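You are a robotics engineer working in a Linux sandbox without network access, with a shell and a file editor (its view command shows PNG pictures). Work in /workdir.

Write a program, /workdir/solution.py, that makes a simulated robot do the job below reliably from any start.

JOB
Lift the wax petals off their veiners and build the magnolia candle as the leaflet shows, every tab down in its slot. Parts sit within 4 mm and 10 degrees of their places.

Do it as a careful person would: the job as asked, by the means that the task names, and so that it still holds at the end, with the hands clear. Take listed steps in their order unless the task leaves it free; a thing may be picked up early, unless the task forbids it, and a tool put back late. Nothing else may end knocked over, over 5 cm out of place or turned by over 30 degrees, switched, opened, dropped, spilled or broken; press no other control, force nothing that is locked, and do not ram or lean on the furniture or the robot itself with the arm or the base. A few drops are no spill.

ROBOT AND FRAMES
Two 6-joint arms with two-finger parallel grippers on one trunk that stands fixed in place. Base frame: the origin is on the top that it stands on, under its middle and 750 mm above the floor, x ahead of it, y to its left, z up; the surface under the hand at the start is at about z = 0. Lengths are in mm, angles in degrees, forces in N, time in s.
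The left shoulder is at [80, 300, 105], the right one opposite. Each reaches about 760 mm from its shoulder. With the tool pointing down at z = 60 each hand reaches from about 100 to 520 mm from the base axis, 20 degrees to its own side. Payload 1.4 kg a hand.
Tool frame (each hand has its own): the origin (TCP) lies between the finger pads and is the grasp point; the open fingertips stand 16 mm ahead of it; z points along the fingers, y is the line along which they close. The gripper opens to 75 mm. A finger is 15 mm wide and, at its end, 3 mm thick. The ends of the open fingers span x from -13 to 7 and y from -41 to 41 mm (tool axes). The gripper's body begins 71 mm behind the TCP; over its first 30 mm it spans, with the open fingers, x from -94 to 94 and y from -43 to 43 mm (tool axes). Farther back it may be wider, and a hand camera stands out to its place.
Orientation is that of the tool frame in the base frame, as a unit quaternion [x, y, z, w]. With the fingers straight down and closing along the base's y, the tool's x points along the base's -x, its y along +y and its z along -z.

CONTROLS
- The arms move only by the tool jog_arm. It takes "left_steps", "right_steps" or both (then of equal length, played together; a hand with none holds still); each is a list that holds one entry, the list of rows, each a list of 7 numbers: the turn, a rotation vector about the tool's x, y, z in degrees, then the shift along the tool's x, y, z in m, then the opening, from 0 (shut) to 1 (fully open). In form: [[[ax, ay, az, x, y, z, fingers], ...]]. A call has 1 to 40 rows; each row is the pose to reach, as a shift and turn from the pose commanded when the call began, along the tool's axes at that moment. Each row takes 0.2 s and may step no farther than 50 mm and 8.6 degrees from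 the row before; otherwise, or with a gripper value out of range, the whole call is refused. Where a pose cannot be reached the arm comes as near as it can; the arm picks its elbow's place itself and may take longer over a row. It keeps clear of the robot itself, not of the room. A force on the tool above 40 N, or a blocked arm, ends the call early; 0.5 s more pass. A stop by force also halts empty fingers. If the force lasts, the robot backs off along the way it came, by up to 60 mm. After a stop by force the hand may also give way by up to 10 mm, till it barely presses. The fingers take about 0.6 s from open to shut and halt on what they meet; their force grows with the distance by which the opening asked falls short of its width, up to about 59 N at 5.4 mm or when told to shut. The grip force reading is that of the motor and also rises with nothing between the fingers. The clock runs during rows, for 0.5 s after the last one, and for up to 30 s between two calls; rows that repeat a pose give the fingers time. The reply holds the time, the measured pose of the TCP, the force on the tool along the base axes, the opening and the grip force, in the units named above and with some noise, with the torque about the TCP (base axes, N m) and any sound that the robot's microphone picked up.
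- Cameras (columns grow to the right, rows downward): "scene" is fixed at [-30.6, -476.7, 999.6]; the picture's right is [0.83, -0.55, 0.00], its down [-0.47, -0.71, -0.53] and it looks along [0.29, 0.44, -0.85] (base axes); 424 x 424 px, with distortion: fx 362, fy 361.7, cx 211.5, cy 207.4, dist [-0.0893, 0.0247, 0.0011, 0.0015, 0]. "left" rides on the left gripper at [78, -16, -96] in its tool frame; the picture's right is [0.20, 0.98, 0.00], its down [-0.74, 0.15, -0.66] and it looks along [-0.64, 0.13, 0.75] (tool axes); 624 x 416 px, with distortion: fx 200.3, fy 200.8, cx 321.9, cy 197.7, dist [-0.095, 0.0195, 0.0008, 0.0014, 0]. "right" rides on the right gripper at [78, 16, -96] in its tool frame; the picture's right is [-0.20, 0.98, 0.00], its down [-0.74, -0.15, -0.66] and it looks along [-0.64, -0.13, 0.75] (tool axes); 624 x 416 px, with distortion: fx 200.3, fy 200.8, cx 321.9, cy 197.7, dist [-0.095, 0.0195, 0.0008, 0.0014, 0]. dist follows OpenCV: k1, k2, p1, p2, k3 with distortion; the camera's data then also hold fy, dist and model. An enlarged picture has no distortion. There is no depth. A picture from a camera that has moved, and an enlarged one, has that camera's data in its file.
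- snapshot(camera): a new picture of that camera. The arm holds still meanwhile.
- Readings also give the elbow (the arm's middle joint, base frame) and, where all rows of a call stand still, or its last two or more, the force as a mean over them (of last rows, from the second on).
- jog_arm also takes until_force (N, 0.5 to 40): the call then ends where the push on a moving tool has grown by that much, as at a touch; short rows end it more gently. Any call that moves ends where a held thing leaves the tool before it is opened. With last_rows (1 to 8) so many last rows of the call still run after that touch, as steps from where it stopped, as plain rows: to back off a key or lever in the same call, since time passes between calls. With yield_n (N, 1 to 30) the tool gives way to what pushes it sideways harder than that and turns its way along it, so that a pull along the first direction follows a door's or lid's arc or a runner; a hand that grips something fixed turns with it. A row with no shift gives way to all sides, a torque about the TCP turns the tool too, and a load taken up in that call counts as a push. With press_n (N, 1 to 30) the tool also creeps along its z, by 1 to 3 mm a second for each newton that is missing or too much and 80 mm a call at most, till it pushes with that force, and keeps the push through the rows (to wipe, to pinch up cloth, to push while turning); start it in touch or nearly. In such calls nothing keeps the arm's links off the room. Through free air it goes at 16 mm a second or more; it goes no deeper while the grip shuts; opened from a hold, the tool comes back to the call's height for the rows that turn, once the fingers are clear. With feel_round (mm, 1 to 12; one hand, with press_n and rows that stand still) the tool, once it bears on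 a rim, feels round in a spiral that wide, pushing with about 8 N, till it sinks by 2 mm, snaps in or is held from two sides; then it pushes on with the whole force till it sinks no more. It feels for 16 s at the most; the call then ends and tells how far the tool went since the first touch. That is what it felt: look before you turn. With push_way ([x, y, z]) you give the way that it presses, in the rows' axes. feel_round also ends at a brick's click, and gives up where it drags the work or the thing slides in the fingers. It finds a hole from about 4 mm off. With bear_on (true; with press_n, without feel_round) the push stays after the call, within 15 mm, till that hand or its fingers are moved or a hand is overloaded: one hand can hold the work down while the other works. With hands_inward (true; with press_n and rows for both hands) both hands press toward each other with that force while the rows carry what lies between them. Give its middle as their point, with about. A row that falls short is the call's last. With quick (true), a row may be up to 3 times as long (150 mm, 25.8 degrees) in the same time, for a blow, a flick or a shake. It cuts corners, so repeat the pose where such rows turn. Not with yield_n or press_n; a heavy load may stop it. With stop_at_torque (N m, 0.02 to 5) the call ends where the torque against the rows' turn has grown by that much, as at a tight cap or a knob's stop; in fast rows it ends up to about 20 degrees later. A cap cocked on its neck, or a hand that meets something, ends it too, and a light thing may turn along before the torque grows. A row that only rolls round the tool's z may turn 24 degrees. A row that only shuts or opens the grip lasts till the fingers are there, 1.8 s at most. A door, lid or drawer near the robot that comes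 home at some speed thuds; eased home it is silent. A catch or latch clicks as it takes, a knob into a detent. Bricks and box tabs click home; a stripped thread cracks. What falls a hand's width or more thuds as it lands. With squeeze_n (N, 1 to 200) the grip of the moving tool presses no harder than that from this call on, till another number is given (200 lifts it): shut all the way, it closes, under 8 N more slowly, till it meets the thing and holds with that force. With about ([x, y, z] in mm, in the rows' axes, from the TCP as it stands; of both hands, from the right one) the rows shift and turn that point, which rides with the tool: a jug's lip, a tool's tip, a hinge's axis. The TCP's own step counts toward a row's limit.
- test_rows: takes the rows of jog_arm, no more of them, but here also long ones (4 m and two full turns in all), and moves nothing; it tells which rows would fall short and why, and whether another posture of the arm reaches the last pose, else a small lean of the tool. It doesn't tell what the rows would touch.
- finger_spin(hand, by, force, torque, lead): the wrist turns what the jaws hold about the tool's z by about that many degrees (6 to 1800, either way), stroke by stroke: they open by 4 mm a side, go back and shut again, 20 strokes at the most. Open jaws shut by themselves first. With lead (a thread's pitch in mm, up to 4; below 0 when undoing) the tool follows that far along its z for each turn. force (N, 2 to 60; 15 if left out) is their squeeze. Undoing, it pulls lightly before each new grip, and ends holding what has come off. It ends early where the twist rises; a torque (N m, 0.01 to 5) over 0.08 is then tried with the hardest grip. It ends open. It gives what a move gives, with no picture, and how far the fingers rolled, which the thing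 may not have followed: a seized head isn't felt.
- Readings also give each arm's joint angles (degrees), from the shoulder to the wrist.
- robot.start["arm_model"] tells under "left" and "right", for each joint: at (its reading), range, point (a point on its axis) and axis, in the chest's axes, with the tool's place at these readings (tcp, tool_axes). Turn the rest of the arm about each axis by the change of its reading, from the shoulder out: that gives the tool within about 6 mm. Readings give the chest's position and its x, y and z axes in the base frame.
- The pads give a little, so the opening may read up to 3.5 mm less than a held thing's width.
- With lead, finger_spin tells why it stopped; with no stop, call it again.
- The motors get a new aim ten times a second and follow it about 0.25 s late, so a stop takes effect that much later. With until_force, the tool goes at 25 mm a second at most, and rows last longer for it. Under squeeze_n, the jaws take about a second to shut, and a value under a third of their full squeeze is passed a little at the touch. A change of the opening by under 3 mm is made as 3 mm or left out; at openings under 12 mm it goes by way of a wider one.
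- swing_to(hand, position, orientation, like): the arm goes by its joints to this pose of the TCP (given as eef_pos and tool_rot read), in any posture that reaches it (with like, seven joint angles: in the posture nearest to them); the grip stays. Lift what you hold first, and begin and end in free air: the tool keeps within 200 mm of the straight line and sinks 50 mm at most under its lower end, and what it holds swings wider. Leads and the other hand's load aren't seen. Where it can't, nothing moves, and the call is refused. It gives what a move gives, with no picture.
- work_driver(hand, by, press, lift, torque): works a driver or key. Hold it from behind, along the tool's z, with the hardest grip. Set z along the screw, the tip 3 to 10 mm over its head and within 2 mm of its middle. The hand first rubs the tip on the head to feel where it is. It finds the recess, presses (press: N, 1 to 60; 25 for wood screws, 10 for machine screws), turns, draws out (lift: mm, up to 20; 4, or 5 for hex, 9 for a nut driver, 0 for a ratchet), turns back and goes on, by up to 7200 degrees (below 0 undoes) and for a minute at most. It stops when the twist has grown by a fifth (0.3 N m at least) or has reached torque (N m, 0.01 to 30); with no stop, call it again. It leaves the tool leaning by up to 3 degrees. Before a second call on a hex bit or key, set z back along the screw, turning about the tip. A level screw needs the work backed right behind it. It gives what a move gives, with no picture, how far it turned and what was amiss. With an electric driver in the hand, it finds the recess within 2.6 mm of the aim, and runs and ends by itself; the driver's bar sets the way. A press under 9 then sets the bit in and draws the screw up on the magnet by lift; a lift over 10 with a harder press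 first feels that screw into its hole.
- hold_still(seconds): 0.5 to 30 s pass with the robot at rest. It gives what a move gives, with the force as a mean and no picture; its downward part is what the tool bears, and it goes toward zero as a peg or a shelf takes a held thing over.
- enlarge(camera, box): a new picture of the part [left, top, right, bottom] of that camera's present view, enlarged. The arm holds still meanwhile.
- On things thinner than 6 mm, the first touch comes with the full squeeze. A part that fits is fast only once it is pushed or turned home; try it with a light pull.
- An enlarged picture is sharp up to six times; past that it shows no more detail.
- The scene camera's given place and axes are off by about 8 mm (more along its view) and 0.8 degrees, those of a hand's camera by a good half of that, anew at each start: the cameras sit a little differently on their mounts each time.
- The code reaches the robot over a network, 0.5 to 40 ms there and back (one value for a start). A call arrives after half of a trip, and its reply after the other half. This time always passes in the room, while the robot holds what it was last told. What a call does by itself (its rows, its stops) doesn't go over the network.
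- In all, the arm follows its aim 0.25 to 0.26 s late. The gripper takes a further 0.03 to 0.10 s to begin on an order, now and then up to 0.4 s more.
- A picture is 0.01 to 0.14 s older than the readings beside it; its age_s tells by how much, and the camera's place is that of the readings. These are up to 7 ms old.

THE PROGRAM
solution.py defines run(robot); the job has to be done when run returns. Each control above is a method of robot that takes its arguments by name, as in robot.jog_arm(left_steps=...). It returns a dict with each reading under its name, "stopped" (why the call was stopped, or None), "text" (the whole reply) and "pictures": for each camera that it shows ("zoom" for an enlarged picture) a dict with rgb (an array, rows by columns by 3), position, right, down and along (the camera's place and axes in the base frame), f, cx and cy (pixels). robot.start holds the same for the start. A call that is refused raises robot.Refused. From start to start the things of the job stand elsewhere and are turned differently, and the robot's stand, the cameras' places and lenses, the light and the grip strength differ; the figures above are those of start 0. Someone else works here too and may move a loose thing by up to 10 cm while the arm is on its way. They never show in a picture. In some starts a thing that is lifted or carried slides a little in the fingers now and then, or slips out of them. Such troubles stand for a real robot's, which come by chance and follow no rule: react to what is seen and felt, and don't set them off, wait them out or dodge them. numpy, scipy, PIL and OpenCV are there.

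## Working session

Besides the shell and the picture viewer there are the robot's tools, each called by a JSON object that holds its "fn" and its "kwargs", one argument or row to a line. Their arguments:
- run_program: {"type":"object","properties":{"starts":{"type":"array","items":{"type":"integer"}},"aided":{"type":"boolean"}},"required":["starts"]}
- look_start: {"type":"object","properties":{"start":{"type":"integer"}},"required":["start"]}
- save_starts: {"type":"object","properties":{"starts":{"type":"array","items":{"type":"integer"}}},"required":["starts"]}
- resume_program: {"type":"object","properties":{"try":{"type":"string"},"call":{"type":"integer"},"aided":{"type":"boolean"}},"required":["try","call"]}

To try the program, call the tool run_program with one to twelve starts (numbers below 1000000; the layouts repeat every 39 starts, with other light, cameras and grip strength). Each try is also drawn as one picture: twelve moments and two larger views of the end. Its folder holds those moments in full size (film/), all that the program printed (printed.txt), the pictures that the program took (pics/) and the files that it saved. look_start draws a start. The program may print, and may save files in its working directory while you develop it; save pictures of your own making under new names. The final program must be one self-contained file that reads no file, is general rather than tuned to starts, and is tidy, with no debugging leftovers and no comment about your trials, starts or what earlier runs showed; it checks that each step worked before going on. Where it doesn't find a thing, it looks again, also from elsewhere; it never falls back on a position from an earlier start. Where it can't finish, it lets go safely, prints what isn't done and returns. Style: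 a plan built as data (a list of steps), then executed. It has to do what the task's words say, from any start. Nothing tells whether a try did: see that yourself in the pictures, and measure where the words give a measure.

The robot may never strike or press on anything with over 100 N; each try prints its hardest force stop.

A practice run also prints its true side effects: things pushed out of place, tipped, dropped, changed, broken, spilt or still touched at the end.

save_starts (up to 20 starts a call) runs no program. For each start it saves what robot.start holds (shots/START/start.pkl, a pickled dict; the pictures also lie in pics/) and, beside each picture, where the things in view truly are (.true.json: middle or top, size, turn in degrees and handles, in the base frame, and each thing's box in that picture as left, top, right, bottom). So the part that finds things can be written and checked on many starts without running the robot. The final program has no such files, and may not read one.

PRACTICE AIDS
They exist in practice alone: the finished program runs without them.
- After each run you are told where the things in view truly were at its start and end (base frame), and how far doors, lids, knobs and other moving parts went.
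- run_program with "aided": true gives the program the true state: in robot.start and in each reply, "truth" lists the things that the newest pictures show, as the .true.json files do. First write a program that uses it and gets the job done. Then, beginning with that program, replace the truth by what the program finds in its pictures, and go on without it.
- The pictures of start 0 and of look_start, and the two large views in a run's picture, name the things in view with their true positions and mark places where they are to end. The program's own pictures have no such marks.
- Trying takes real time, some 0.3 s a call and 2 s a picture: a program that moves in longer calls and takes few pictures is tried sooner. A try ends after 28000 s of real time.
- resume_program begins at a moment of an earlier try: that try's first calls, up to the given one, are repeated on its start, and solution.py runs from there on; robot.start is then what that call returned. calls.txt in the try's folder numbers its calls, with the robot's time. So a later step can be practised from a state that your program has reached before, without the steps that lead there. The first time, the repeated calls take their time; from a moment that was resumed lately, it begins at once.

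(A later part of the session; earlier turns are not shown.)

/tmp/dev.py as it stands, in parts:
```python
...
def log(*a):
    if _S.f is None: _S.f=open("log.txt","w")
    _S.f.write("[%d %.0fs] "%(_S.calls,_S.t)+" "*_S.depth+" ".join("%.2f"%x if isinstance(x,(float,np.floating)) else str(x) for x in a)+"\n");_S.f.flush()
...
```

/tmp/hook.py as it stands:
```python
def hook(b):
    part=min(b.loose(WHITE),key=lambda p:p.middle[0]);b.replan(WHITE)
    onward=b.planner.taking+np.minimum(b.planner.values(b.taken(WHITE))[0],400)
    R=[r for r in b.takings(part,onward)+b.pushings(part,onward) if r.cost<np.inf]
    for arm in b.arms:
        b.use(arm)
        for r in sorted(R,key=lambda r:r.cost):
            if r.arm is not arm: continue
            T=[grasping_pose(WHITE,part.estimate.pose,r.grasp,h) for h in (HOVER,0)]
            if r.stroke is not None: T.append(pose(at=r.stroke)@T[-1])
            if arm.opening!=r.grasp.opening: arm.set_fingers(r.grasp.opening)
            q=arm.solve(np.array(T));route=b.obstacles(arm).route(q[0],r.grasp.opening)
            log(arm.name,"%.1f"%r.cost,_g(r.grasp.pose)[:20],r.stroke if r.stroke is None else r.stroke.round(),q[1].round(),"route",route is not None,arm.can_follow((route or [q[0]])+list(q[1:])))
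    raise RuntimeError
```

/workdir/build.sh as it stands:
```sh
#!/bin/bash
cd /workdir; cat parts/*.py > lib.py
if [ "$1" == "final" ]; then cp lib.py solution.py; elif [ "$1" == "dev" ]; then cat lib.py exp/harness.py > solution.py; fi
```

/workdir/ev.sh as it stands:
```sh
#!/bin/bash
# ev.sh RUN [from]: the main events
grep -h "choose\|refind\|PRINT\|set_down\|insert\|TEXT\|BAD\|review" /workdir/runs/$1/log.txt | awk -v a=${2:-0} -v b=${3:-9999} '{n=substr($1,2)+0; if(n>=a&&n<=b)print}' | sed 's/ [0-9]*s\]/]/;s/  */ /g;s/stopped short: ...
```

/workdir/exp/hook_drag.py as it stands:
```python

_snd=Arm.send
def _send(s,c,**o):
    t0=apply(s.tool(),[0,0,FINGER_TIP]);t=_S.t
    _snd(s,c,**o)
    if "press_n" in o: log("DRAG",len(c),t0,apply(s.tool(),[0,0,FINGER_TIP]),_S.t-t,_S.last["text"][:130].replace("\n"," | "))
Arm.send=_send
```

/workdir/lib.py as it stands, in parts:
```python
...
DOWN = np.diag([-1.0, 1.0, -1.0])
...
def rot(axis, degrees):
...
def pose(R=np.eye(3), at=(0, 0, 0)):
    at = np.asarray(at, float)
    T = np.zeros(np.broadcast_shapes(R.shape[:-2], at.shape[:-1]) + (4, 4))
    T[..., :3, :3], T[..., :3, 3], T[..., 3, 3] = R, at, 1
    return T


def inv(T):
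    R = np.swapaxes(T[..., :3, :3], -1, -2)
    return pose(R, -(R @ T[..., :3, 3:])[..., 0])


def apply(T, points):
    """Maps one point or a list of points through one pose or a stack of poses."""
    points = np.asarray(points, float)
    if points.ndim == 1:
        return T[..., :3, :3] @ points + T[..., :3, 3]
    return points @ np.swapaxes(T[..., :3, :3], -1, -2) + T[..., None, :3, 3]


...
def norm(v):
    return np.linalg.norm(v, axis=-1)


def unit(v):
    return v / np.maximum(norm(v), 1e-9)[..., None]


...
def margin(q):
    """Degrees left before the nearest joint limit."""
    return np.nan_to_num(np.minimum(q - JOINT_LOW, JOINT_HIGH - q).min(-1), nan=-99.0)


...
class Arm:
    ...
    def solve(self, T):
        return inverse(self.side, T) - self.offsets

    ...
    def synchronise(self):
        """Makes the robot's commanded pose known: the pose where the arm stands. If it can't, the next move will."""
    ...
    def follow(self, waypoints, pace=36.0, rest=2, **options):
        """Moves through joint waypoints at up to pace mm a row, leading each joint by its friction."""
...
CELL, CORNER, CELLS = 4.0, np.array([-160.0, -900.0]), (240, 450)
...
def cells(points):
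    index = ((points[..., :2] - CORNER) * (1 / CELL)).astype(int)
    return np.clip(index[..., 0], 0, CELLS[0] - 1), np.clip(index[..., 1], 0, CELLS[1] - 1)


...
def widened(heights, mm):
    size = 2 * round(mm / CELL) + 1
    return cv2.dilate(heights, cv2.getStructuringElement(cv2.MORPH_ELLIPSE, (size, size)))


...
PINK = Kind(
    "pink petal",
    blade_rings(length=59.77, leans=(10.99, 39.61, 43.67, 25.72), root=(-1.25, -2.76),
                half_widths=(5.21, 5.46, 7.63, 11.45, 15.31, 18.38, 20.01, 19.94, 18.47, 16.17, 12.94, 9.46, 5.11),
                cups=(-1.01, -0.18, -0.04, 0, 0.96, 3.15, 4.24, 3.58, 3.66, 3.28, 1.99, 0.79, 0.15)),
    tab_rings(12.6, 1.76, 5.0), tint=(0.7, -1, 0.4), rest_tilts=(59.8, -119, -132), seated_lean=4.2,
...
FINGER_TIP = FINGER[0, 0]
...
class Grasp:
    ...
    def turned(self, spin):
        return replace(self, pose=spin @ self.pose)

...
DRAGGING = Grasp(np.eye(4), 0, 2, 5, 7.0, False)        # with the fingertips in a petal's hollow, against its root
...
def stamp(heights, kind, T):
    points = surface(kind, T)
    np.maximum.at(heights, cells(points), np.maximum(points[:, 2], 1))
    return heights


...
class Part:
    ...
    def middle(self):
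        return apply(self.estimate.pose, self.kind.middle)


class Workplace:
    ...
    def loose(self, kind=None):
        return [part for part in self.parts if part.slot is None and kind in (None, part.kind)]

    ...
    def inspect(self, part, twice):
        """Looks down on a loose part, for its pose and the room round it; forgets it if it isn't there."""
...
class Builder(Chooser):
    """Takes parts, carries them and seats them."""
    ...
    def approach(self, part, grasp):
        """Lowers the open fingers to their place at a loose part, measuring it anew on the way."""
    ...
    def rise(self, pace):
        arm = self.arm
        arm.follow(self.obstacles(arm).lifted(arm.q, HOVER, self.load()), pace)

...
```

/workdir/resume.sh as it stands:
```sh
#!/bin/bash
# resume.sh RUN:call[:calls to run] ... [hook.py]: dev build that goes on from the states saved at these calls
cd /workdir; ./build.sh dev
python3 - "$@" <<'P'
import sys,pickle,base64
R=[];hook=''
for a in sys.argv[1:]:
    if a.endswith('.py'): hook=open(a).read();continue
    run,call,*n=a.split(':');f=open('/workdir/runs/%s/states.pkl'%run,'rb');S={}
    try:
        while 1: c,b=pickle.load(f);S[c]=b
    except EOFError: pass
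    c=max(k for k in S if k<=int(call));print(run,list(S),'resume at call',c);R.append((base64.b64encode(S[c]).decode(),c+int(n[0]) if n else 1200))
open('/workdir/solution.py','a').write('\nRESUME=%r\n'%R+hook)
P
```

```bash
cd /workdir; W=170 ./ev.sh 050_start64 | head -150
```

```text
[126] C pink None [405 -75 8] right A phi 88 side 0 TAB cost 8 left 6.3
[140] set_down [ 143 -188 7] yaw 120 tilt 59 roll 0.0
[168] C white None [228 130 14] left A phi 8 side 0 cost 5 left 5.3
[180] TEXT left hand would fall short: row 39, 40 (row 39: the arm would meet the robot's body; short by 12 mm and 0 degrees; no clear posture reaches the last pose from 
[180] PRINT move any white out of the flower's way: there is nowhere to put the white as it is held
[183] TEXT left hand would fall short: row 39, 40 (row 39: the arm would meet the robot's body; short by 11 mm and 0 degrees; no clear posture reaches the last pose from 
[183] PRINT move any white out of the flower's way: there is nowhere to put the white as it is held
[186] TEXT left hand would fall short: row 38, 39, 40 (row 38: the arm would meet the robot's body; short by 10 mm and 0 degrees; no clear posture reaches the last pose f
[186] PRINT move any white out of the flower's way: there is nowhere to put the white as it is held
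[189] TEXT left hand would fall short: row 38, 39, 40 (row 38: the arm would meet the robot's body; short by 12 mm and 0 degrees; no clear posture reaches the last pose f
[189] PRINT move any white out of the flower's way: there is nowhere to put the white as it is held
[192] TEXT left hand would fall short: row 38, 39, 40 (row 38: the arm would meet the robot's body; short by 12 mm and 0 degrees; no clear posture reaches the last pose f
[192] PRINT move any white out of the flower's way: there is nowhere to put the white as it is held
[194] insert 0 white left A phi 8 side -0
[218] review 1
[220] C white None [504 307 11] left B phi 0 side 0 cost 4 left 4.2
[229] insert 2 white left B phi 0 side 0
[246] C white None [389 410 11 ] left B phi 0 side 0 cost 3 left 3.2
[256] insert 1 white left B phi 0 side -0
[276] C white None [270 229 17] right A phi 81 side -46 TAB cost 14 left 2.1
[287] PRINT seat white 4 of 5: something is in the right hand's way
[288] review 3
[298] C white None [375 126 14] left A phi 59 side 13 PUSH [76 0 0] cost 16 left 2.1
[315] C white None [418 68 12] left B phi 31 side 18 PUSH [ 33 -58 0 ] cost 6 left 2.1
[330] C white None [393 9 13] left B phi 39 side -20 TAB cost 5 left 2.1
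[342] set_down [438 317 11] yaw 120 tilt 39 roll 0.0
[349] C white None [440 316 11] left A phi 8 side 0 cost 2 left 2.1
[359] insert 3 white left A phi 8 side 1
[373] C white None [264 233 12] left B phi 34 side -33 PUSH [ -0 -76 0] cost 15 left 1.1
[387] C white None [313 196 11] left B phi 16 side 0 cost 2 left 1.1
[400] set_down [ 218 -114 11] yaw 180 tilt 39 roll 0.0
[410] C white None [ 218 -115 13] right B phi 8 side 0 cost 1 left 1.1
[423] insert 4 white right B phi 8 side -0
[461] review 5
[464] C heart None [ 216 -472 11] right A phi 0 side 0 cost 1 left 1.0
[475] insert 0 heart right A phi 1 side 0
[491] C pink None [ 144 -188 8] right A phi 34 side 0 cost 6 left 6.3
[504] insert 0 pink right A phi 34 side 1
[523] C pink None [ 372 -471 8] right B phi 40 side 0 cost 6 left 5.1
[535] set_down [130 164 7] yaw -90 tilt 59 roll 0.0
[545] C pink None [127 163 14] right B phi 28 side 0 cost 5 left 5.1
[555] insert 2 pink right B phi 29 side 0
[578] C pink None [ 417 -223 7] right A phi 88 side 0 TAB cost 6 left 3.9
[592] set_down [ 143 -188 7] yaw 120 tilt 59 roll 0.0
[602] C pink None [ 143 -190 9] right A phi 28 side 0 cost 3 left 3.8
[616] insert 1 pink right A phi 28 side 1
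[629] C pink None [ 288 -127 9] right A phi 58 side 0 cost 4 left 2.6
[640] set_down [172 86 7] yaw 180 tilt 59 roll 0.0
[656] C pink None [170 83 12] left B phi 28 side 0 cost 3 left 2.6
[665] insert 3 pink left B phi 28 side 0
[683] TEXT right hand would fall short: row 22, 23, 24, 25, 26, 27, 28, 29, 30, 31, 32, 33, 34, 35, 36, 37, 38, 39, 40 (row 22: the arm would meet the robot's body; short
[684] TEXT right hand would fall short: row 28, 29, 30, 31, 32, 33, 34, 35, 36, 37, 38, 39, 40 (row 28: the arm would meet the robot's body; short by 13 mm and 0 degrees;
[685] TEXT right hand would fall short: row 27, 28, 29, 30, 31, 32, 33, 34, 35, 36, 37, 38, 39, 40 (row 27: the arm would meet the robot's body; short by 11 mm and 0 degr
[686] TEXT right hand would fall short: row 22, 23, 24, 25, 26, 27, 28, 29, 30, 31, 32, 33, 34, 35, 36, 37, 38, 39, 40 (row 22: the arm would meet the robot's body; short
[687] TEXT right hand would fall short: row 27, 28, 29, 30, 31, 32, 33, 34, 35, 36, 37, 38, 39, 40 (row 27: the arm would meet the robot's body; short by 12 mm and 0 degr
[688] TEXT right hand would fall short: row 28, 29, 30, 31, 32, 33, 34, 35, 36, 37, 38, 39, 40 (row 28: the arm would meet the robot's body; short by 14 mm and 0 degrees;
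[689] TEXT right hand would fall short: row 24, 25, 26, 27, 28, 29, 30, 31, 32, 33, 34, 35, 36, 37, 38, 39, 40 (row 24: the arm would meet the robot's body; short by 13 m
[690] TEXT right hand would fall short: row 29, 30, 31, 32, 33, 34, 35, 36, 37, 38, 39, 40 (row 29: the arm would meet the robot's body; short by 12 mm and 0 degrees; ano
[691] TEXT right hand would fall short: row 30, 31, 32, 33, 34, 35, 36, 37, 38, 39, 40 (row 30: the arm would meet the robot's body; short by 13 mm and 0 degrees; another
[692] TEXT right hand would fall short: row 24, 25, 26, 27, 28, 29, 30, 31, 32, 33, 34, 35, 36, 37, 38, 39, 40 (row 24: the arm would meet the robot's body; short by 14 m
[693] TEXT right hand would fall short: row 29, 30, 31, 32, 33, 34, 35, 36, 37, 38, 39, 40 (row 29: the arm would meet the robot's body; short by 13 mm and 0 degrees; ano
[694] TEXT right hand would fall short: row 30, 31, 32, 33, 34, 35, 36, 37, 38, 39, 40 (row 30: the arm would meet the robot's body; short by 14 mm and 0 degrees; another
[696] TEXT right hand would fall short: row 25, 26, 27, 28, 40 (row 25: the arm would meet the robot's body; short by 5 mm and 3 degrees; no clear posture reaches the las
[697] TEXT right hand would fall short: row 40 (row 40: the arm would meet the robot's body; short by 4 mm and 0 degrees; no clear posture reaches the last pose from here
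[698] TEXT right hand would fall short: row 40 (row 40: the arm would meet the robot's body; short by 9 mm and 0 degrees; no clear posture reaches the last pose from here
[699] TEXT right hand would fall short: row 40 (row 40: the arm would meet the robot's body; short by 12 mm and 0 degrees; no clear posture reaches the last pose from her
[700] C pink None [ 98 -376 11] right B phi 56 side 39 PUSH [-23 39 0 ] cost 35 left 1.3
[709] PRINT seat pink 5 of 5: something is in the right hand's way
[710] review 10
[720] TEXT right hand would fall short: row 18, 19, 20, 21, 22, 23, 24, 25, 26, 27, 28, 29, 30, 31, 32, 33, 34, 35, 36, 37, 38, 39, 40 (row 18: the arm would meet the rob
[721] TEXT right hand would fall short: row 18, 19, 20, 21, 22, 23, 24, 25, 26, 27, 28, 29, 30, 31, 32, 33, 34, 35, 36, 37, 38, 39, 40 (row 18: the arm would meet the rob
[722] TEXT right hand would fall short: row 30, 31, 32, 33, 34, 35, 36, 37, 38, 39, 40 (row 30: the arm would meet the robot's body; short by 10 mm and 0 degrees; another
[723] TEXT right hand would fall short: row 18, 19, 20, 21, 22, 23, 24, 25, 26, 27, 28, 29, 30, 31, 32, 33, 34, 35, 36, 37, 38, 39, 40 (row 18: the arm would meet the rob
[724] TEXT right hand would fall short: row 30, 31, 32, 33, 34, 35, 36, 37, 38, 39, 40 (row 30: the arm would meet the robot's body; short by 10 mm and 0 degrees; another
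[725] TEXT right hand would fall short: row 18, 19, 20, 21, 22, 23, 24, 25, 26, 27, 28, 29, 30, 31, 32, 33, 34, 35, 36, 37, 38, 39, 40 (row 18: the arm would meet the rob
[726] TEXT right hand would fall short: row 20, 21, 22, 23, 24, 25, 26, 27, 28, 29, 30, 31, 32, 33, 34, 35, 36, 37, 38, 39, 40 (row 20: the arm would meet the robot's bod
[727] TEXT right hand would fall short: row 20, 21, 22, 23, 24, 25, 26, 27, 28, 29, 30, 31, 32, 33, 34, 35, 36, 37, 38, 39, 40 (row 20: the arm would meet the robot's bod
[728] TEXT right hand would fall short: row 32, 33, 34, 35, 36, 37, 38, 39, 40 (row 32: the arm would meet the robot's body; short by 12 mm and 0 degrees; another posture
[729] TEXT right hand would fall short: row 20, 21, 22, 23, 24, 25, 26, 27, 28, 29, 30, 31, 32, 33, 34, 35, 36, 37, 38, 39, 40 (row 20: the arm would meet the robot's bod
[730] TEXT right hand would fall short: row 20, 21, 22, 23, 24, 25, 26, 27, 28, 29, 30, 31, 32, 33, 34, 35, 36, 37, 38, 39, 40 (row 20: the arm would meet the robot's bod
[731] TEXT right hand would fall short: row 32, 33, 34, 35, 36, 37, 38, 39, 40 (row 32: the arm would meet the robot's body; short by 12 mm and 0 degrees; another posture
[733] TEXT right hand would fall short: row 40 (row 40: the arm would meet the robot's body; short by 4 mm and 0 degrees; no clear posture reaches the last pose from here
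[734] TEXT right hand would fall short: row 31, 32, 33, 34, 35, 40 (row 31: the arm would meet the robot's body; short by 2 mm and 3 degrees; no clear posture reaches the
[735] C pink None [ 97 -377 11] right B phi 57 side 38 PUSH [ 0 46 0] cost 33 left 1.3
[748] PRINT seat pink 5 of 5: something is in the right hand's way
[749] review 10
[759] TEXT right hand would fall short: row 21, 22, 23, 24, 25, 26, 27, 28, 29, 30, 31, 32, 33, 34, 35, 36, 37, 38, 39, 40 (row 21: the arm would meet the robot's body; s
[760] TEXT right hand would fall short: row 21, 22, 23, 24, 25, 26, 27, 28, 29, 30, 31, 32, 33, 34, 35, 36, 37, 38, 39, 40 (row 21: the arm would meet the robot's body; s
[761] TEXT right hand would fall short: row 27, 28, 29, 30, 31, 32, 33, 34, 35, 36, 37, 38, 39, 40 (row 27: the arm would meet the robot's body; short by 12 mm and 0 degr
[762] TEXT right hand would fall short: row 19, 20, 21, 22, 23, 24, 25, 26, 27, 28, 29, 30, 31, 32, 33, 34, 35, 36, 37, 38, 39, 40 (row 19: the arm would meet the robot's
[763] TEXT right hand would fall short: row 27, 28, 29, 30, 31, 32, 33, 34, 35, 36, 37, 38, 39, 40 (row 27: the arm would meet the robot's body; short by 12 mm and 0 degr
[764] TEXT right hand would fall short: row 19, 20, 21, 22, 23, 24, 25, 26, 27, 28, 29, 30, 31, 32, 33, 34, 35, 36, 37, 38, 39, 40 (row 19: the arm would meet the robot's
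[765] TEXT right hand would fall short: row 21, 22, 23, 24, 25, 26, 27, 28, 29, 30, 31, 32, 33, 34, 35, 36, 37, 38, 39, 40 (row 21: the arm would meet the robot's body; s
[766] TEXT right hand would fall short: row 21, 22, 23, 24, 25, 26, 27, 28, 29, 30, 31, 32, 33, 34, 35, 36, 37, 38, 39, 40 (row 21: the arm would meet the robot's body; s
[767] TEXT right hand would fall short: row 30, 31, 32, 33, 34, 35, 36, 37, 38, 39, 40 (row 30: the arm would meet the robot's body; short by 13 mm and 0 degrees; another
[768] TEXT right hand would fall short: row 21, 22, 23, 24, 25, 26, 27, 28, 29, 30, 31, 32, 33, 34, 35, 36, 37, 38, 39, 40 (row 21: the arm would meet the robot's body; s
[769] TEXT right hand would fall short: row 21, 22, 23, 24, 25, 26, 27, 28, 29, 30, 31, 32, 33, 34, 35, 36, 37, 38, 39, 40 (row 21: the arm would meet the robot's body; s
[770] TEXT right hand would fall short: row 30, 31, 32, 33, 34, 35, 36, 37, 38, 39, 40 (row 30: the arm would meet the robot's body; short by 14 mm and 0 degrees; another
[772] C pink None [ 96 -377 11] right A phi 94 side 20 PUSH [-23 -39 0 ] cost 27 left 1.3
[783] PRINT seat pink 5 of 5: something is in the right hand's way
[784] review 10
[794] TEXT right hand would fall short: row 25, 36, 37, 38, 39, 40 (row 25: the arm would meet the robot's body; short by 3 mm and 4 degrees; another posture of the arm r
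[795] TEXT right hand would fall short: row 36, 37, 38, 39, 40 (row 36: the arm would meet the robot's body; short by 11 mm and 0 degrees; another posture of the arm reac
[796] TEXT right hand would fall short: row 36, 37, 38, 39, 40 (row 36: the arm would meet the robot's body; short by 12 mm and 1 degrees; another posture of the arm reac
[797] TEXT right hand would fall short: row 26, 27, 37, 38, 39, 40 (row 26: the arm would meet the robot's body; short by 4 mm and 5 degrees; another posture of the arm r
[798] TEXT right hand would fall short: row 37, 38, 39, 40 (row 37: the arm would meet the robot's body; short by 12 mm and 0 degrees; another posture of the arm reaches 
[800] C pink None [ 90 -383 11] right B phi 44 side 36 PUSH [-18 -32 0 ] cost 28 left 1.3
[811] PRINT seat pink 5 of 5: something is in the right hand's way
[812] review 10
[815] TEXT right hand out of reach, approached as far as the arm can: row 2 (row 2: the arm would meet the robot's body; short by 16 mm and 0 degrees)
[818] TEXT right hand out of reach, approached as far as the arm can: row 2 (row 2: the arm would meet the robot's body; short by 16 mm and 0 degrees)
[820] TEXT right hand out of reach, approached as far as the arm can: row 2 (row 2: the arm would meet the robot's body; short by 15 mm and 0 degrees)
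[823] TEXT right hand out of reach, approached as far as the arm can: row 2 (row 2: the arm would meet the robot's body; short by 19 mm and 0 degrees)
[825] TEXT right hand out of reach, approached as far as the arm can: row 2 (row 2: the arm would meet the robot's body; short by 14 mm and 0 degrees)
[826] PRINT seat pink 5 of 5: no camera can be brought over that place
[827] TEXT right hand out of reach, approached as far as the arm can: row 2 (row 2: the arm would meet the robot's body; short by 6 mm and 0 degrees)
[828] PRINT seat pink 5 of 5: the right arm stopped short: None
[829] TEXT right hand out of reach, approached as far as the arm can: row 2 (row 2: the arm would meet the robot's body; short by 6 mm and 0 degrees)
[830] PRINT seat pink 5 of 5: the right arm stopped short: stopped in row 2 (right hand): the arm was blocked (arm near the robot's body)
[831] TEXT right hand out of reach, approached as far as the arm can: row 2 (row 2: the arm would meet the robot's body; short by 6 mm and 0 degrees)
[832] PRINT seat pink 5 of 5: the right arm stopped short: None
[833] TEXT right hand out of reach, approached as far as the arm can: row 2 (row 2: the arm would meet the robot's body; short by 6 mm and 0 degrees)
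[834] PRINT seat pink 5 of 5: the right arm stopped short: None
[835] TEXT right hand out of reach, approached as far as the arm can: row 2 (row 2: the arm would meet the robot's body; short by 6 mm and 0 degrees)
[836] PRINT seat pink 5 of 5: the right arm stopped short: stopped in row 2 (right hand): the arm was blocked (arm near the robot's body)
[837] TEXT right hand out of reach, approached as far as the arm can: row 2 (row 2: the arm would meet the robot's body; short by 5 mm and 0 degrees)
[838] PRINT seat pink 5 of 5: the right arm stopped short: stopped in row 2 (right hand): the arm was blocked (arm near the robot's body)
[839] TEXT right hand out of reach, approached as far as the arm can: row 2 (row 2: the arm would meet the robot's body; short by 7 mm and 0 degrees)
[840] PRINT seat pink 5 of 5: the right arm stopped short: None
[841] TEXT right hand out of reach, approached as far as the arm can: row 2 (row 2: the arm would meet the robot's body; short by 6 mm and 0 degrees)
[842] PRINT seat pink 5 of 5: the right arm stopped short: None
[843] TEXT right hand out of reach, approached as far as the arm can: row 2 (row 2: the arm would meet the robot's body; short by 5 mm and 0 degrees)
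[844] PRINT seat pink 5 of 5: the right arm stopped short: stopped in row 2 (right hand): the arm was blocked (arm near the robot's body)
[845] TEXT right hand out of reach, approached as far as the arm can: row 2 (row 2: the arm would meet the robot's body; short by 6 mm and 0 degrees)
[846] PRINT seat pink 5 of 5: the right arm stopped short: None
[847] TEXT right hand out of reach, approached as far as the arm can: row 2 (row 2: the arm would meet the robot's body; short by 6 mm and 0 degrees)
[848] PRINT seat pink 5 of 5: the right arm stopped short: None
[849] TEXT right hand out of reach, approached as far as the arm can: row 2 (row 2: the arm would meet the robot's body; short by 6 mm and 0 degrees)
[850] PRINT back off: the right arm stopped short: stopped in row 2 (right hand): the arm was blocked (arm near the robot's body)
[851] TEXT right hand out of reach, approached as far as the arm can: row 2 (row 2: the arm would meet the robot's body; short by 7 mm and 0 degrees)
[852] PRINT back off: the right arm stopped short: None
[853] TEXT right hand out of reach, approached as far as the arm can: row 2 (row 2: the arm would meet the robot's body; short by 7 mm and 0 degrees)
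[854] PRINT back off: the right arm stopped short: None
[855] TEXT right hand out of reach, approached as far as the arm can: row 2 (row 2: the arm would meet the robot's body; short by 13 mm and 0 degrees)
[856] PRINT take the hands clear: the right arm stopped short: stopped in row 2 (right hand): the arm was blocked (arm near the robot's body)
[857] TEXT right hand out of reach, approached as far as the arm can: row 2 (row 2: the arm would meet the robot's body; short by 7 mm and 0 degrees)
[858] PRINT take the hands clear: the right arm stopped short: None
[859] TEXT right hand out of reach, approached as far as the arm can: row 2 (row 2: the arm would meet the robot's body; short by 6 mm and 0 degrees)
[860] PRINT take the hands clear: the right arm stopped short: None
[860] PRINT Not done: seat pink 5 of 5; check the whole flower
```

```bash
cd /workdir; cat > exp/hook_side.py <<'E'

def _side(s,kind):
    part=min(s.loose(PINK),key=lambda p:norm(p.middle[:2]-[372,-471]))
    for way,gap,pace,newton in ((1,13,5,2),(-1,13,3,5),(1,16,3,2)):
        s.inspect(part,False)
        T=part.estimate.pose;side=unit(T[:3,1]*[1,1,0])*way
        own=stamp(np.zeros(CELLS,np.float32),PINK,T)
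        tip=apply(T,[24,0,32])+side*gap;tip[2]=widened(own,4)[cells(tip)]+4
        R=rot("z",np.arange(0,360,30))@DOWN;tools=pose(R,tip-R@[0,0,FINGER_TIP])
        tool=tools[margin(s.arm.solve(tools)).argmax()]
        s.approach(part,DRAGGING.turned(inv(T)@tool));arm=s.arm;stroke=side*35
        for shares in (np.zeros(14), [0, 0, 0, 0.25, 0.5, 0.75, 1]):
            path = arm.solve(pose(at=np.outer(shares, stroke)) @ arm.tool())
            arm.follow(list(path), pace=pace, rest=0, press_n=newton, push_way=(-arm.tool()[2, :3]).tolist())
            arm.synchronise()
        s.rise(7);log("STROKE",stroke)
    s.inspect(part,False)
    raise RuntimeError
Builder.take_stock=_side
E
cat exp/hook_drag.py exp/hook_side.py > /tmp/h.py; ./resume.sh 050_start64:523:90 /tmp/h.py
```

```text
050_start64 [116, 146, 149, 153, 218, 246, 276, 288, 311, 328, 347, 373, 385, 408, 464, 489, 523, 543, 578, 597, 629, 648, 679, 710, 749, 784, 812] resume at call 523
```

```bash
cd /workdir; ls; wc -l parts/*; cat exp/hook_side.py
```

```text
__pycache__
build.sh
ev.sh
exp
ins.sh
lib.py
mont.py
parts
pics
plot.py
resume.sh
runs
shot.py
shots
show.py
solution.py
src
start0
v
   104 parts/a_geometry.py
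   218 parts/b_arm.py
   186 parts/c_room.py
   170 parts/d_shapes.py
   157 parts/e_vision.py
   235 parts/f_finding.py
   321 parts/g_planning.py
   274 parts/h_workshop.py
   577 parts/i_building.py
  2242 total

def _side(s,kind):
    part=min(s.loose(PINK),key=lambda p:norm(p.middle[:2]-[372,-471]))
    for way,gap,pace,newton in ((1,13,5,2),(-1,13,3,5),(1,16,3,2)):
        s.inspect(part,False)
        T=part.estimate.pose;side=unit(T[:3,1]*[1,1,0])*way
        own=stamp(np.zeros(CELLS,np.float32),PINK,T)
        tip=apply(T,[24,0,32])+side*gap;tip[2]=widened(own,4)[cells(tip)]+4
        R=rot("z",np.arange(0,360,30))@DOWN;tools=pose(R,tip-R@[0,0,FINGER_TIP])
        tool=tools[margin(s.arm.solve(tools)).argmax()]
        s.approach(part,DRAGGING.turned(inv(T)@tool));arm=s.arm;stroke=side*35
        for shares in (np.zeros(14), [0, 0, 0, 0.25, 0.5, 0.75, 1]):
            path = arm.solve(pose(at=np.outer(shares, stroke)) @ arm.tool())
            arm.follow(list(path), pace=pace, rest=0, press_n=newton, push_way=(-arm.tool()[2, :3]).tolist())
            arm.synchronise()
        s.rise(7);log("STROKE",stroke)
    s.inspect(part,False)
    raise RuntimeError
Builder.take_stock=_side
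```

```bash
cd /workdir; cat parts/g_planning.py
```

```text
# ---------------------------------------------------------------- grasps and moves

FINGER_TIP = FINGER[0, 0]
SLOT_DEPTH = 11.7
SLOTS = {WHITE: OUTER_SLOTS, HEART: [CENTRE_HOLE], PINK: INNER_SLOTS}     # in the order of building
SPINS = {WHITE: np.eye(4)[None], PINK: np.eye(4)[None], HEART: pose(rot("z", np.arange(0, 360, 20)))}
PROPS = {WHITE: [(0, 0), (42, 0), (50, 0), (58, 0), (0, -32), (0, 32)],     # let go with this much more tilt, or roll,
         PINK: [(0, 0), (34, 0), (42, 0), (50, 0), (58, 0)], HEART: [(0, 0)]}       # it still falls back to rest
TIP_AIR = 0.8       # left between the fingertips and the table
LINE_OF_SIGHT = np.linspace([18, 0, -10], [74, 0, -90], 7)      # from near the fingertips to the hand's camera
WITHDRAWN = pose(at=-50 * UP)
SHOVES = np.concatenate([mm * rot("z", np.arange(0, 360, 30))[:, :, 0] for mm in (30, 60)])


def seat_of(kind, slot):
    """The pose, on the base, of a part whose tab is down in that slot."""
    return SLOTS[kind][slot] @ pose(at=-kind.foot - SLOT_DEPTH * UP)


def standing(kind, slot):
    """The same once it is let go and leans on the slot's outer wall."""
    lean = kind.seated_lean
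    return SLOTS[kind][slot] @ pose(rot("y", lean), [-0.09 * lean, 0, -SLOT_DEPTH]) @ pose(at=-kind.foot)


@dataclass(eq=False)
class Grasp:
    pose: np.ndarray    # the tool in the part's frame
    width: float        # of the part between the pads
    opening: float      # on the way in
    give: float         # how much higher it may be taken to spare the table
    cost: float
    for_slots: bool = True
    endwise: bool = False       # the fingers come and go along their length, not from above
    tab_axis: int = None        # of the part, if the fingers close along it on the tab

    def turned(self, spin):
        return replace(self, pose=spin @ self.pose)

    def as_held(self):
        """The grasp once the fingers are shut: they turn a tab square to their pads."""
        if self.tab_axis is None:
            return self
        normal, closing = np.eye(3)[self.tab_axis], self.pose[:3, 1]
        R = Rotation.from_rotvec(np.cross(closing, normal) * np.sign(closing @ normal)).as_matrix() @ self.pose[:3, :3]
        return replace(self, pose=pose(R, apply(self.pose, FINGER_TIP * UP) * (1 - normal) - FINGER_TIP * R[:, 2]))

    def way_out(self, tool):
        """The direction from which the open fingers come to this pose without brushing what lies between them."""
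        if self.endwise:
            return -tool[:3, 2]
        return unit(UP - tool[:3, 1] * tool[2, 1]) if self.width else UP


PUSHING = Grasp(np.eye(4), 0, 14, 5, 3.0, False)        # from behind
DRAGGING = Grasp(np.eye(4), 0, 2, 5, 7.0, False)        # with the fingertips in a petal's hollow, against its root


def tool_at(point, R, depth):
    return pose(R, point - R @ [0.5, 0, FINGER_TIP - depth])


def rim_grasps(kind, along, depths, leans, **sizes):
    """Across the blade by its two rims, with the camera over the tab or over the tip, where it sees one of its faces."""
    rim = kind.body[:, 8:10].mean(1)
    point = np.array([np.interp(along, BLADE_RINGS, rim[:, 0]), 0, np.interp(along, BLADE_RINGS, rim[:, 2])])
    face, grasps = unit(np.cross(rim[-1] - rim[0], [0, 1, 0])), []
    for lean, spin in itertools.product(leans, (0, 180)):
        T = tool_at(point, rot("y", -lean) @ DOWN @ rot("z", spin), np.interp(lean, (-24, 16), depths))
        sight = abs(angle_between(apply(T, [78, 0, -96]) - kind.middle, face) - 90)
        if sight > 15:
            grasps.append(Grasp(T, cost=abs(lean) / 200 + max(24 - sight, 0) / 14, **sizes))
    return grasps


def tab_grasps(kind, height):
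    """By the tab, to draw a petal whose rims are hemmed in out into the open."""
    R = rot("y", kind.rest_tilts[0])
    point = height * UP
    depth = R[2] @ point - (kind.mesh.vertices @ R[2]).min() - TIP_AIR
    grasps = []
    for (lean, spin), roll in itertools.product([(0, 180), (-15, 180), (-30, 180), (-28, 0)], (-20, 0, 20)):
        level = rot("y", lean) @ DOWN @ rot("z", spin)
        corner = [6.7 if spin else -5.0, 0, FINGER_TIP]
        at = [depth * np.tan(np.radians(-lean - (0 if spin else 40))).clip(max=0), 0, -depth] - level @ corner
        at[2] += max(0, -depth - apply(pose(level, at), [-corner[0], 0, FINGER_TIP])[2])
        T = pose(R.T @ rot("x", roll), point) @ pose(level, at)
        grasps.append(Grasp(T, 10, 19, 5 if spin else 2, 1.5 + abs(roll) / 40, False, tab_axis=1))
    return grasps


def pinches(kind):
    """By the raised rim of a petal that leans on something."""
    blade = (kind.body[:, :9] + kind.body[:, :8:-1]) / 2
    ring, grasps = np.searchsorted(BLADE_RINGS, 0.5), []
    for rim, next_in in ((0, 1), (8, 7)):
        inward = unit(blade[ring, next_in] - blade[ring, rim])
        normal = unit(np.cross(inward, blade[ring + 2, next_in] - blade[ring - 2, next_in]))
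        R = np.c_[np.cross(normal, inward), normal, inward]
        grasps += [Grasp(tool_at(blade[ring, rim], R @ rot("y", lean) @ rot("z", spin), 6), 3, 14, 1, 2, False, True)
                   for lean in (-36, -12, 12, 36) for spin in (0, 180)]
    return grasps


def overturned_grasps(kind):
    """By the tab that sticks up from an overturned petal: by its edges to shift it, by its faces to turn it over."""
    steepest = kind.rest_tilts[-1]
    R = rot("y", -steepest)
    stances = [(-42, 0), (-20, 0), (-20, 180), (5, 0), (5, 180), (28, 180)]
    edges = [Grasp(tool_at(-6.5 * UP, R @ rot("x", roll) @ rot("y", lean) @ DOWN @ rot("z", spin), 3),
                   10, 22, 3, 0.3 + abs(roll) / 25, False, tab_axis=1)
             for (lean, spin), roll in itertools.product(stances, (-20, 0, 20))]
    faces = [Grasp(tool_at(-3.5 * UP, rot("y", steepest - tilt) @ rot("z", spin), 0),
                   3.6, 14, 5, 0.3, False, endwise=True, tab_axis=0)
             for tilt in kind.rest_tilts[1:] for spin in (-90, 90)]
    return edges + faces


GRASPS = {
    WHITE: rim_grasps(WHITE, 0.61, (7, 7), range(-8, 50, 8), width=54.5, opening=66, give=3.5)
    + tab_grasps(WHITE, -2.5) + pinches(WHITE) + overturned_grasps(WHITE),
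    PINK: rim_grasps(PINK, 0.75, (8, 4), range(-38, 66, 6), width=38, opening=48, give=1.5)
    + tab_grasps(PINK, 0) + overturned_grasps(PINK),
    HEART: [Grasp(tool_at(17 * UP, rot("y", lean) @ DOWN, max(9 - abs(lean) / 15, 5)), 21, 38, 4, abs(lean) / 40)
            for lean in [*range(-60, 61, 15), -120, -90, 90, 120]]}


def hand_distance(points, width):
    """Least distance from the hand to points in the tool frame; below zero if one is inside it."""
    x, y, z = np.moveaxis(points, -1, 0)
    back, front, inner, outer = (np.interp(-z, -FINGER[:, 0], column) for column in FINGER[:, 1:].T)
    y = abs(y) - width / 2
    finger = np.stack([np.maximum(0.76 * (back - x), x - front), np.maximum(inner - y, y - outer), z - FINGER_TIP], -1)
    palm = np.stack([abs(x) - 100, y - 30, z + 66], -1)
    return np.minimum(*(norm(np.maximum(d, 0)) + np.minimum(d.max(-1), 0) for d in (finger, palm))).min(-1)


def slot_clearances(kind, grip, width):
    """The hand's distance at a slot from the earlier layers, then from a part in each next slot round."""
    layers = list(SLOTS)[:list(SLOTS).index(kind)]
    below = [apply(standing(k, s), k.skin) for k in layers for s in range(len(SLOTS[k]))]
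    groups = [np.concatenate([BASE.vertices] + below)]
    groups += [apply(standing(kind, s), kind.skin) for s in range(1, len(SLOTS[kind]))]
    view = inv(seat_of(kind, 0) @ grip)
    return np.array([hand_distance(apply(view, points), width) for points in groups])


@functools.cache
def clearances_of(kind):
    return np.array([slot_clearances(kind, grasp.pose, grasp.width + 5) - 99 * (not grasp.for_slots)
                     for grasp in GRASPS[kind]])


def crowding(clearances, slot, taken):
    """Cost of working at a slot while those in the set taken are filled."""
    count = clearances.shape[-1]
    least = clearances[..., [0] + [(s - slot) % count for s in taken if s != slot]].min(-1)
    return np.where(least > 0.5, np.exp(-(least.clip(0.5) - 2) / 1.5), np.inf)


def surface(kind, T):
    return apply(T, np.r_[kind.skin, kind.tab.reshape(-1, 3), kind.tab.mean(1)])


def stamp(heights, kind, T):
    points = surface(kind, T)
    np.maximum.at(heights, cells(points), np.maximum(points[:, 2], 1))
    return heights


def room_under(kind, T):
    """How high anything under a part can reach: nothing is there if it lies flat on the table."""
    points, heights = surface(kind, T), np.full(CELLS, TALL, np.float32)
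    flat = points[:, 2].min() < 6 and min(angle_between(T[2, :3], R[2]) for R in rot("y", kind.rest_tilts)) < 5
    np.minimum.at(heights, cells(points), 0 if flat or kind is HEART else np.maximum(points[:, 2] - 4, 0))
    return -widened(-heights, 4)


def above_table(T, grasp, floor=0.0):
    """How far the tool must be raised for its open fingertips to clear the table."""
    return np.maximum(floor + TIP_AIR - apply(T, finger_points(grasp.opening)[:16])[..., 2].min(-1), 0)


def posture_cost(obstacles, tools, opening, rise, on_table):
    """Cost of holding the tool at each pose and rise mm over it; infinite where it can't be done."""
    arm = obstacles.arm
    q = arm.solve(tools)
    free = np.minimum(margin(q), margin(arm.solve(raised(tools, rise))))
    cost, can = np.full(free.shape, np.inf), free > 1.5
    reach = norm(tools[can][:, :2, 3] - [60, 300 * arm.side])
    total = np.exp(-(free[can] - 2) / 4) + np.maximum(reach - 430, 0) / 200
    fingers, palm = obstacles.hand_room(q[can], opening, obstacles.heights, obstacles.medium)
    total += 0.4 * np.maximum(8 - palm, 0) + np.select([palm < -4, palm < 3], [np.inf, 3])
    body = body_room(arm.side, q[can], opening)
    total += np.where(body < -3, np.inf, np.maximum(20 - body, 0) ** 2 / 100)
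    if on_table:
        points, sight = apply(tools[can], finger_points(opening)), apply(tools[can], LINE_OF_SIGHT)
        near = [obstacles.above(heights, points) for heights in (obstacles.tight, obstacles.medium)]
        total += sum(weight * np.clip(-air, 0, 15) for weight, air in zip((0.6, 0.12, 0.03), [fingers] + near))
        total += np.where(fingers < -9, np.inf, 1.5 * (obstacles.above(obstacles.heights, sight) < 0))
    cost[can] = total
    return cost


def table_cost(obstacles, kind, poses, grasp):
    """Cost of a grasp on a part at each pose, and the turn about its own axis that gives it."""
    tools = poses[:, None] @ SPINS[kind] @ grasp.pose
    lift = above_table(tools, grasp, np.minimum(apply(poses, kind.mesh.vertices)[..., 2].min(-1), 3)[:, None])
    cost = posture_cost(obstacles, raised(tools, lift), grasp.opening, 25, True)
    if grasp.endwise:
        cost += posture_cost(obstacles, tools @ WITHDRAWN, grasp.opening, 25, False)
    cost += np.where(lift > grasp.give, np.inf, 0.5 * (lift / grasp.give) ** 2)
    return cost.min(1), cost.argmin(1)


def pushes(obstacles, kind, T, grasp):
    """The best few ways to make each of the SHOVES with a part at T: costs, the tool's starting poses, its strokes."""
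    points = apply(T, np.r_[kind.skin[::5], kind.tab.mean(1)])
    middle = np.r_[apply(T, kind.middle)[:2], max(points[:, 2].min(), 0)]
    own = Obstacles(obstacles.arm, stamp(obstacles.heights.copy(), kind, T))
    gaps = (13, 22) if grasp is PUSHING else (4, 10, 16)
    which, gap, yaw, lean = grid(range(len(SHOVES)), gaps, range(0, 360, 30), range(13)).T
    shifts = SHOVES[which.astype(int)]
    ways = unit(shifts)
    if grasp is PUSHING:
        along, across = (axis @ (middle - points).T for axis in (ways, np.cross(UP, ways)))
        tips = middle - ways * (np.where(abs(across) < 11, along, 0).max(1) + gap)[:, None] + 4 * UP
        strokes, cost = shifts + ways * (gap - 6)[:, None], gap / 100
    else:
        rootward = unit((T[:3, 3] - middle) * [1, 1, 0])
        tips, strokes = middle + rootward * gap[:, None], shifts
        tips[:, 2] = own.tight[cells(tips)] + 4
        cost = np.where(ways @ rootward > 0.8, angle_between(ways, rootward) / 10, np.inf)
    slant = np.ceil(lean / 6)
    R = rot("z", 60 * lean + 30 * slant) @ rot("y", 20 * slant) @ DOWN @ rot("z", yaw)
    starts = pose(R, tips - R @ [0, 0, FINGER_TIP])
    cost += posture_cost(own, starts, grasp.opening, 25, True) + grasp.cost + slant * 0.2
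    for share in (0.5, 1):
        cost += posture_cost(obstacles, pose(at=share * strokes) @ starts, grasp.opening, 25, True) / 2
        cost += 12 * (obstacles.tight[cells(points + share * shifts[:, None])] > 1).mean(1)
    index = np.arange(len(cost)).reshape(len(SHOVES), len(gaps), -1)
    best = np.take_along_axis(index, cost[index].argmin(-1)[..., None], -1)[..., 0].T
    return cost[best], starts[best], strokes[best]


def release_cost(obstacles, kind, rests, grasp):
    """Cost of leaving a held part on each resting place, and the pose in which to let it go."""
    level = rot("y", kind.rest_tilts[0])
    props = [level.T @ rot("x", roll) @ rot("y", tilt) @ level for tilt, roll in PROPS[kind]]
    poses = np.array([resting(kind, rests[:, :3, :3] @ prop, apply(rests, kind.middle)) for prop in props])
    costs, spins = map(np.array, zip(*(table_cost(obstacles, kind, T, grasp) for T in poses)))
    costs += norm(PROPS[kind])[:, None] / 25
    best = costs.argmin(0), np.arange(len(rests))
    return costs[best], poses[best] @ SPINS[kind][spins[best]]


def slot_cost(obstacles, kind, base, grasp):
    """Cost of a grasp at each slot, apart from crowding, and the turn that gives it."""
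    seats = base @ np.array([seat_of(kind, s) for s in range(len(SLOTS[kind]))])
    cost = posture_cost(obstacles, seats[:, None] @ SPINS[kind] @ grasp.pose, grasp.width + 5, 32, False)
    return cost.min(1), cost.argmin(1)


class Planner:
    """Finds the cheapest chain of moves that fills a kind's slots. A part that can't go straight to a slot
    is set down on the table, or stood in another slot, and taken anew. A move costs 1 and more for its risks."""

    def __init__(self, kind, base, rests, table_maps, flower_maps):
        self.kind, self.base, self.rests = kind, base, rests
        self.table_maps, self.flower_maps = table_maps, flower_maps
        self.grasps, self.slots = GRASPS[kind], range(len(SLOTS[kind]))
        self.at_rest = np.array([[table_cost(m, kind, rests, g)[0] for g in self.grasps] for m in table_maps.values()])
        self.to_rest = np.array([[release_cost(m, kind, rests, g.as_held())[0] for g in self.grasps]
                                 for m in table_maps.values()])
        self.at_slot = np.array([[slot_cost(m, kind, base, g)[0] for g in self.grasps] for m in flower_maps.values()])
        self.taking = 1 + np.array([grasp.cost for grasp in self.grasps])
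        self.sets = [frozenset(c) for n in range(len(self.slots), -1, -1) for c in itertools.combinations(self.slots, n)]
        self.work = {taken: np.stack([self.at_slot[..., s] + crowding(clearances_of(kind), s, taken)
                                      for s in self.slots], -1) for taken in self.sets}
        self.to_finish = {taken: 0.0 if len(taken) == len(self.slots) else 200.0 for taken in self.sets}
        for taken in self.sets[1:] * 4:
            self.to_finish[taken] = min(self.to_finish[taken], self.adding(taken), self.restanding(taken)[0])

    def delivery(self, work, taken):
        """Cost of seating the held part in each slot and finishing from there."""
        return work + [np.inf if s in taken else self.to_finish[taken | {s}] for s in self.slots]

    def adding(self, taken):
        return (self.at_rest.min(-1) + self.taking + self.delivery(self.work[taken], taken).min(-1)).min()

    def restanding(self, taken):
        """(cost, slot, costs by arm and grasp) of the best move of a seated part to another slot."""
        options = [(np.inf, None, None)]
        for slot in taken:
            work = self.work[taken - {slot}]
            onward = np.delete(self.delivery(work, taken - {slot}), slot, -1).min(-1, initial=np.inf)
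            costs = work[..., slot] + self.taking + onward + 1
            options.append((costs.min(), slot, costs))
        return min(options, key=lambda option: option[0])

    def values(self, taken):
        """Cost to finish with a part in each arm and grasp, and with a part on each resting place."""
        in_hand = self.delivery(self.work[taken], taken).min(-1)
        for _ in range(4):
            resting_value = (self.at_rest + (self.taking + in_hand)[..., None]).min((0, 1))
            in_hand = np.minimum(in_hand, (self.to_rest + resting_value).min(-1))
        return in_hand, resting_value

    def destinations(self, arm, grasp, taken, missed):
        """(slot or None, pose) where a part held with this grasp could go, the best first."""
        kind = self.kind
        to_slots, spins = slot_cost(self.flower_maps[arm], kind, self.base, grasp)
        clearances = slot_clearances(kind, grasp.pose, grasp.width + 5) - 99 * (not grasp.for_slots)
        to_slots = self.delivery(to_slots + [crowding(clearances, s, taken) for s in self.slots], taken)
        to_rests, releases = release_cost(self.table_maps[arm], kind, self.rests, grasp)
        poses = np.r_[[self.base @ seat_of(kind, s) @ SPINS[kind][spins[s]] for s in self.slots], releases]
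        costs = np.r_[to_slots, to_rests + np.minimum(self.values(taken)[1], 400)]
        costs += sum(norm(apply(poses, kind.middle) - place) < 12 for place in missed) ** 2
        return [(int(k) if k in self.slots else None, poses[k]) for k in np.argsort(costs)[:25] if costs[k] < np.inf]
```

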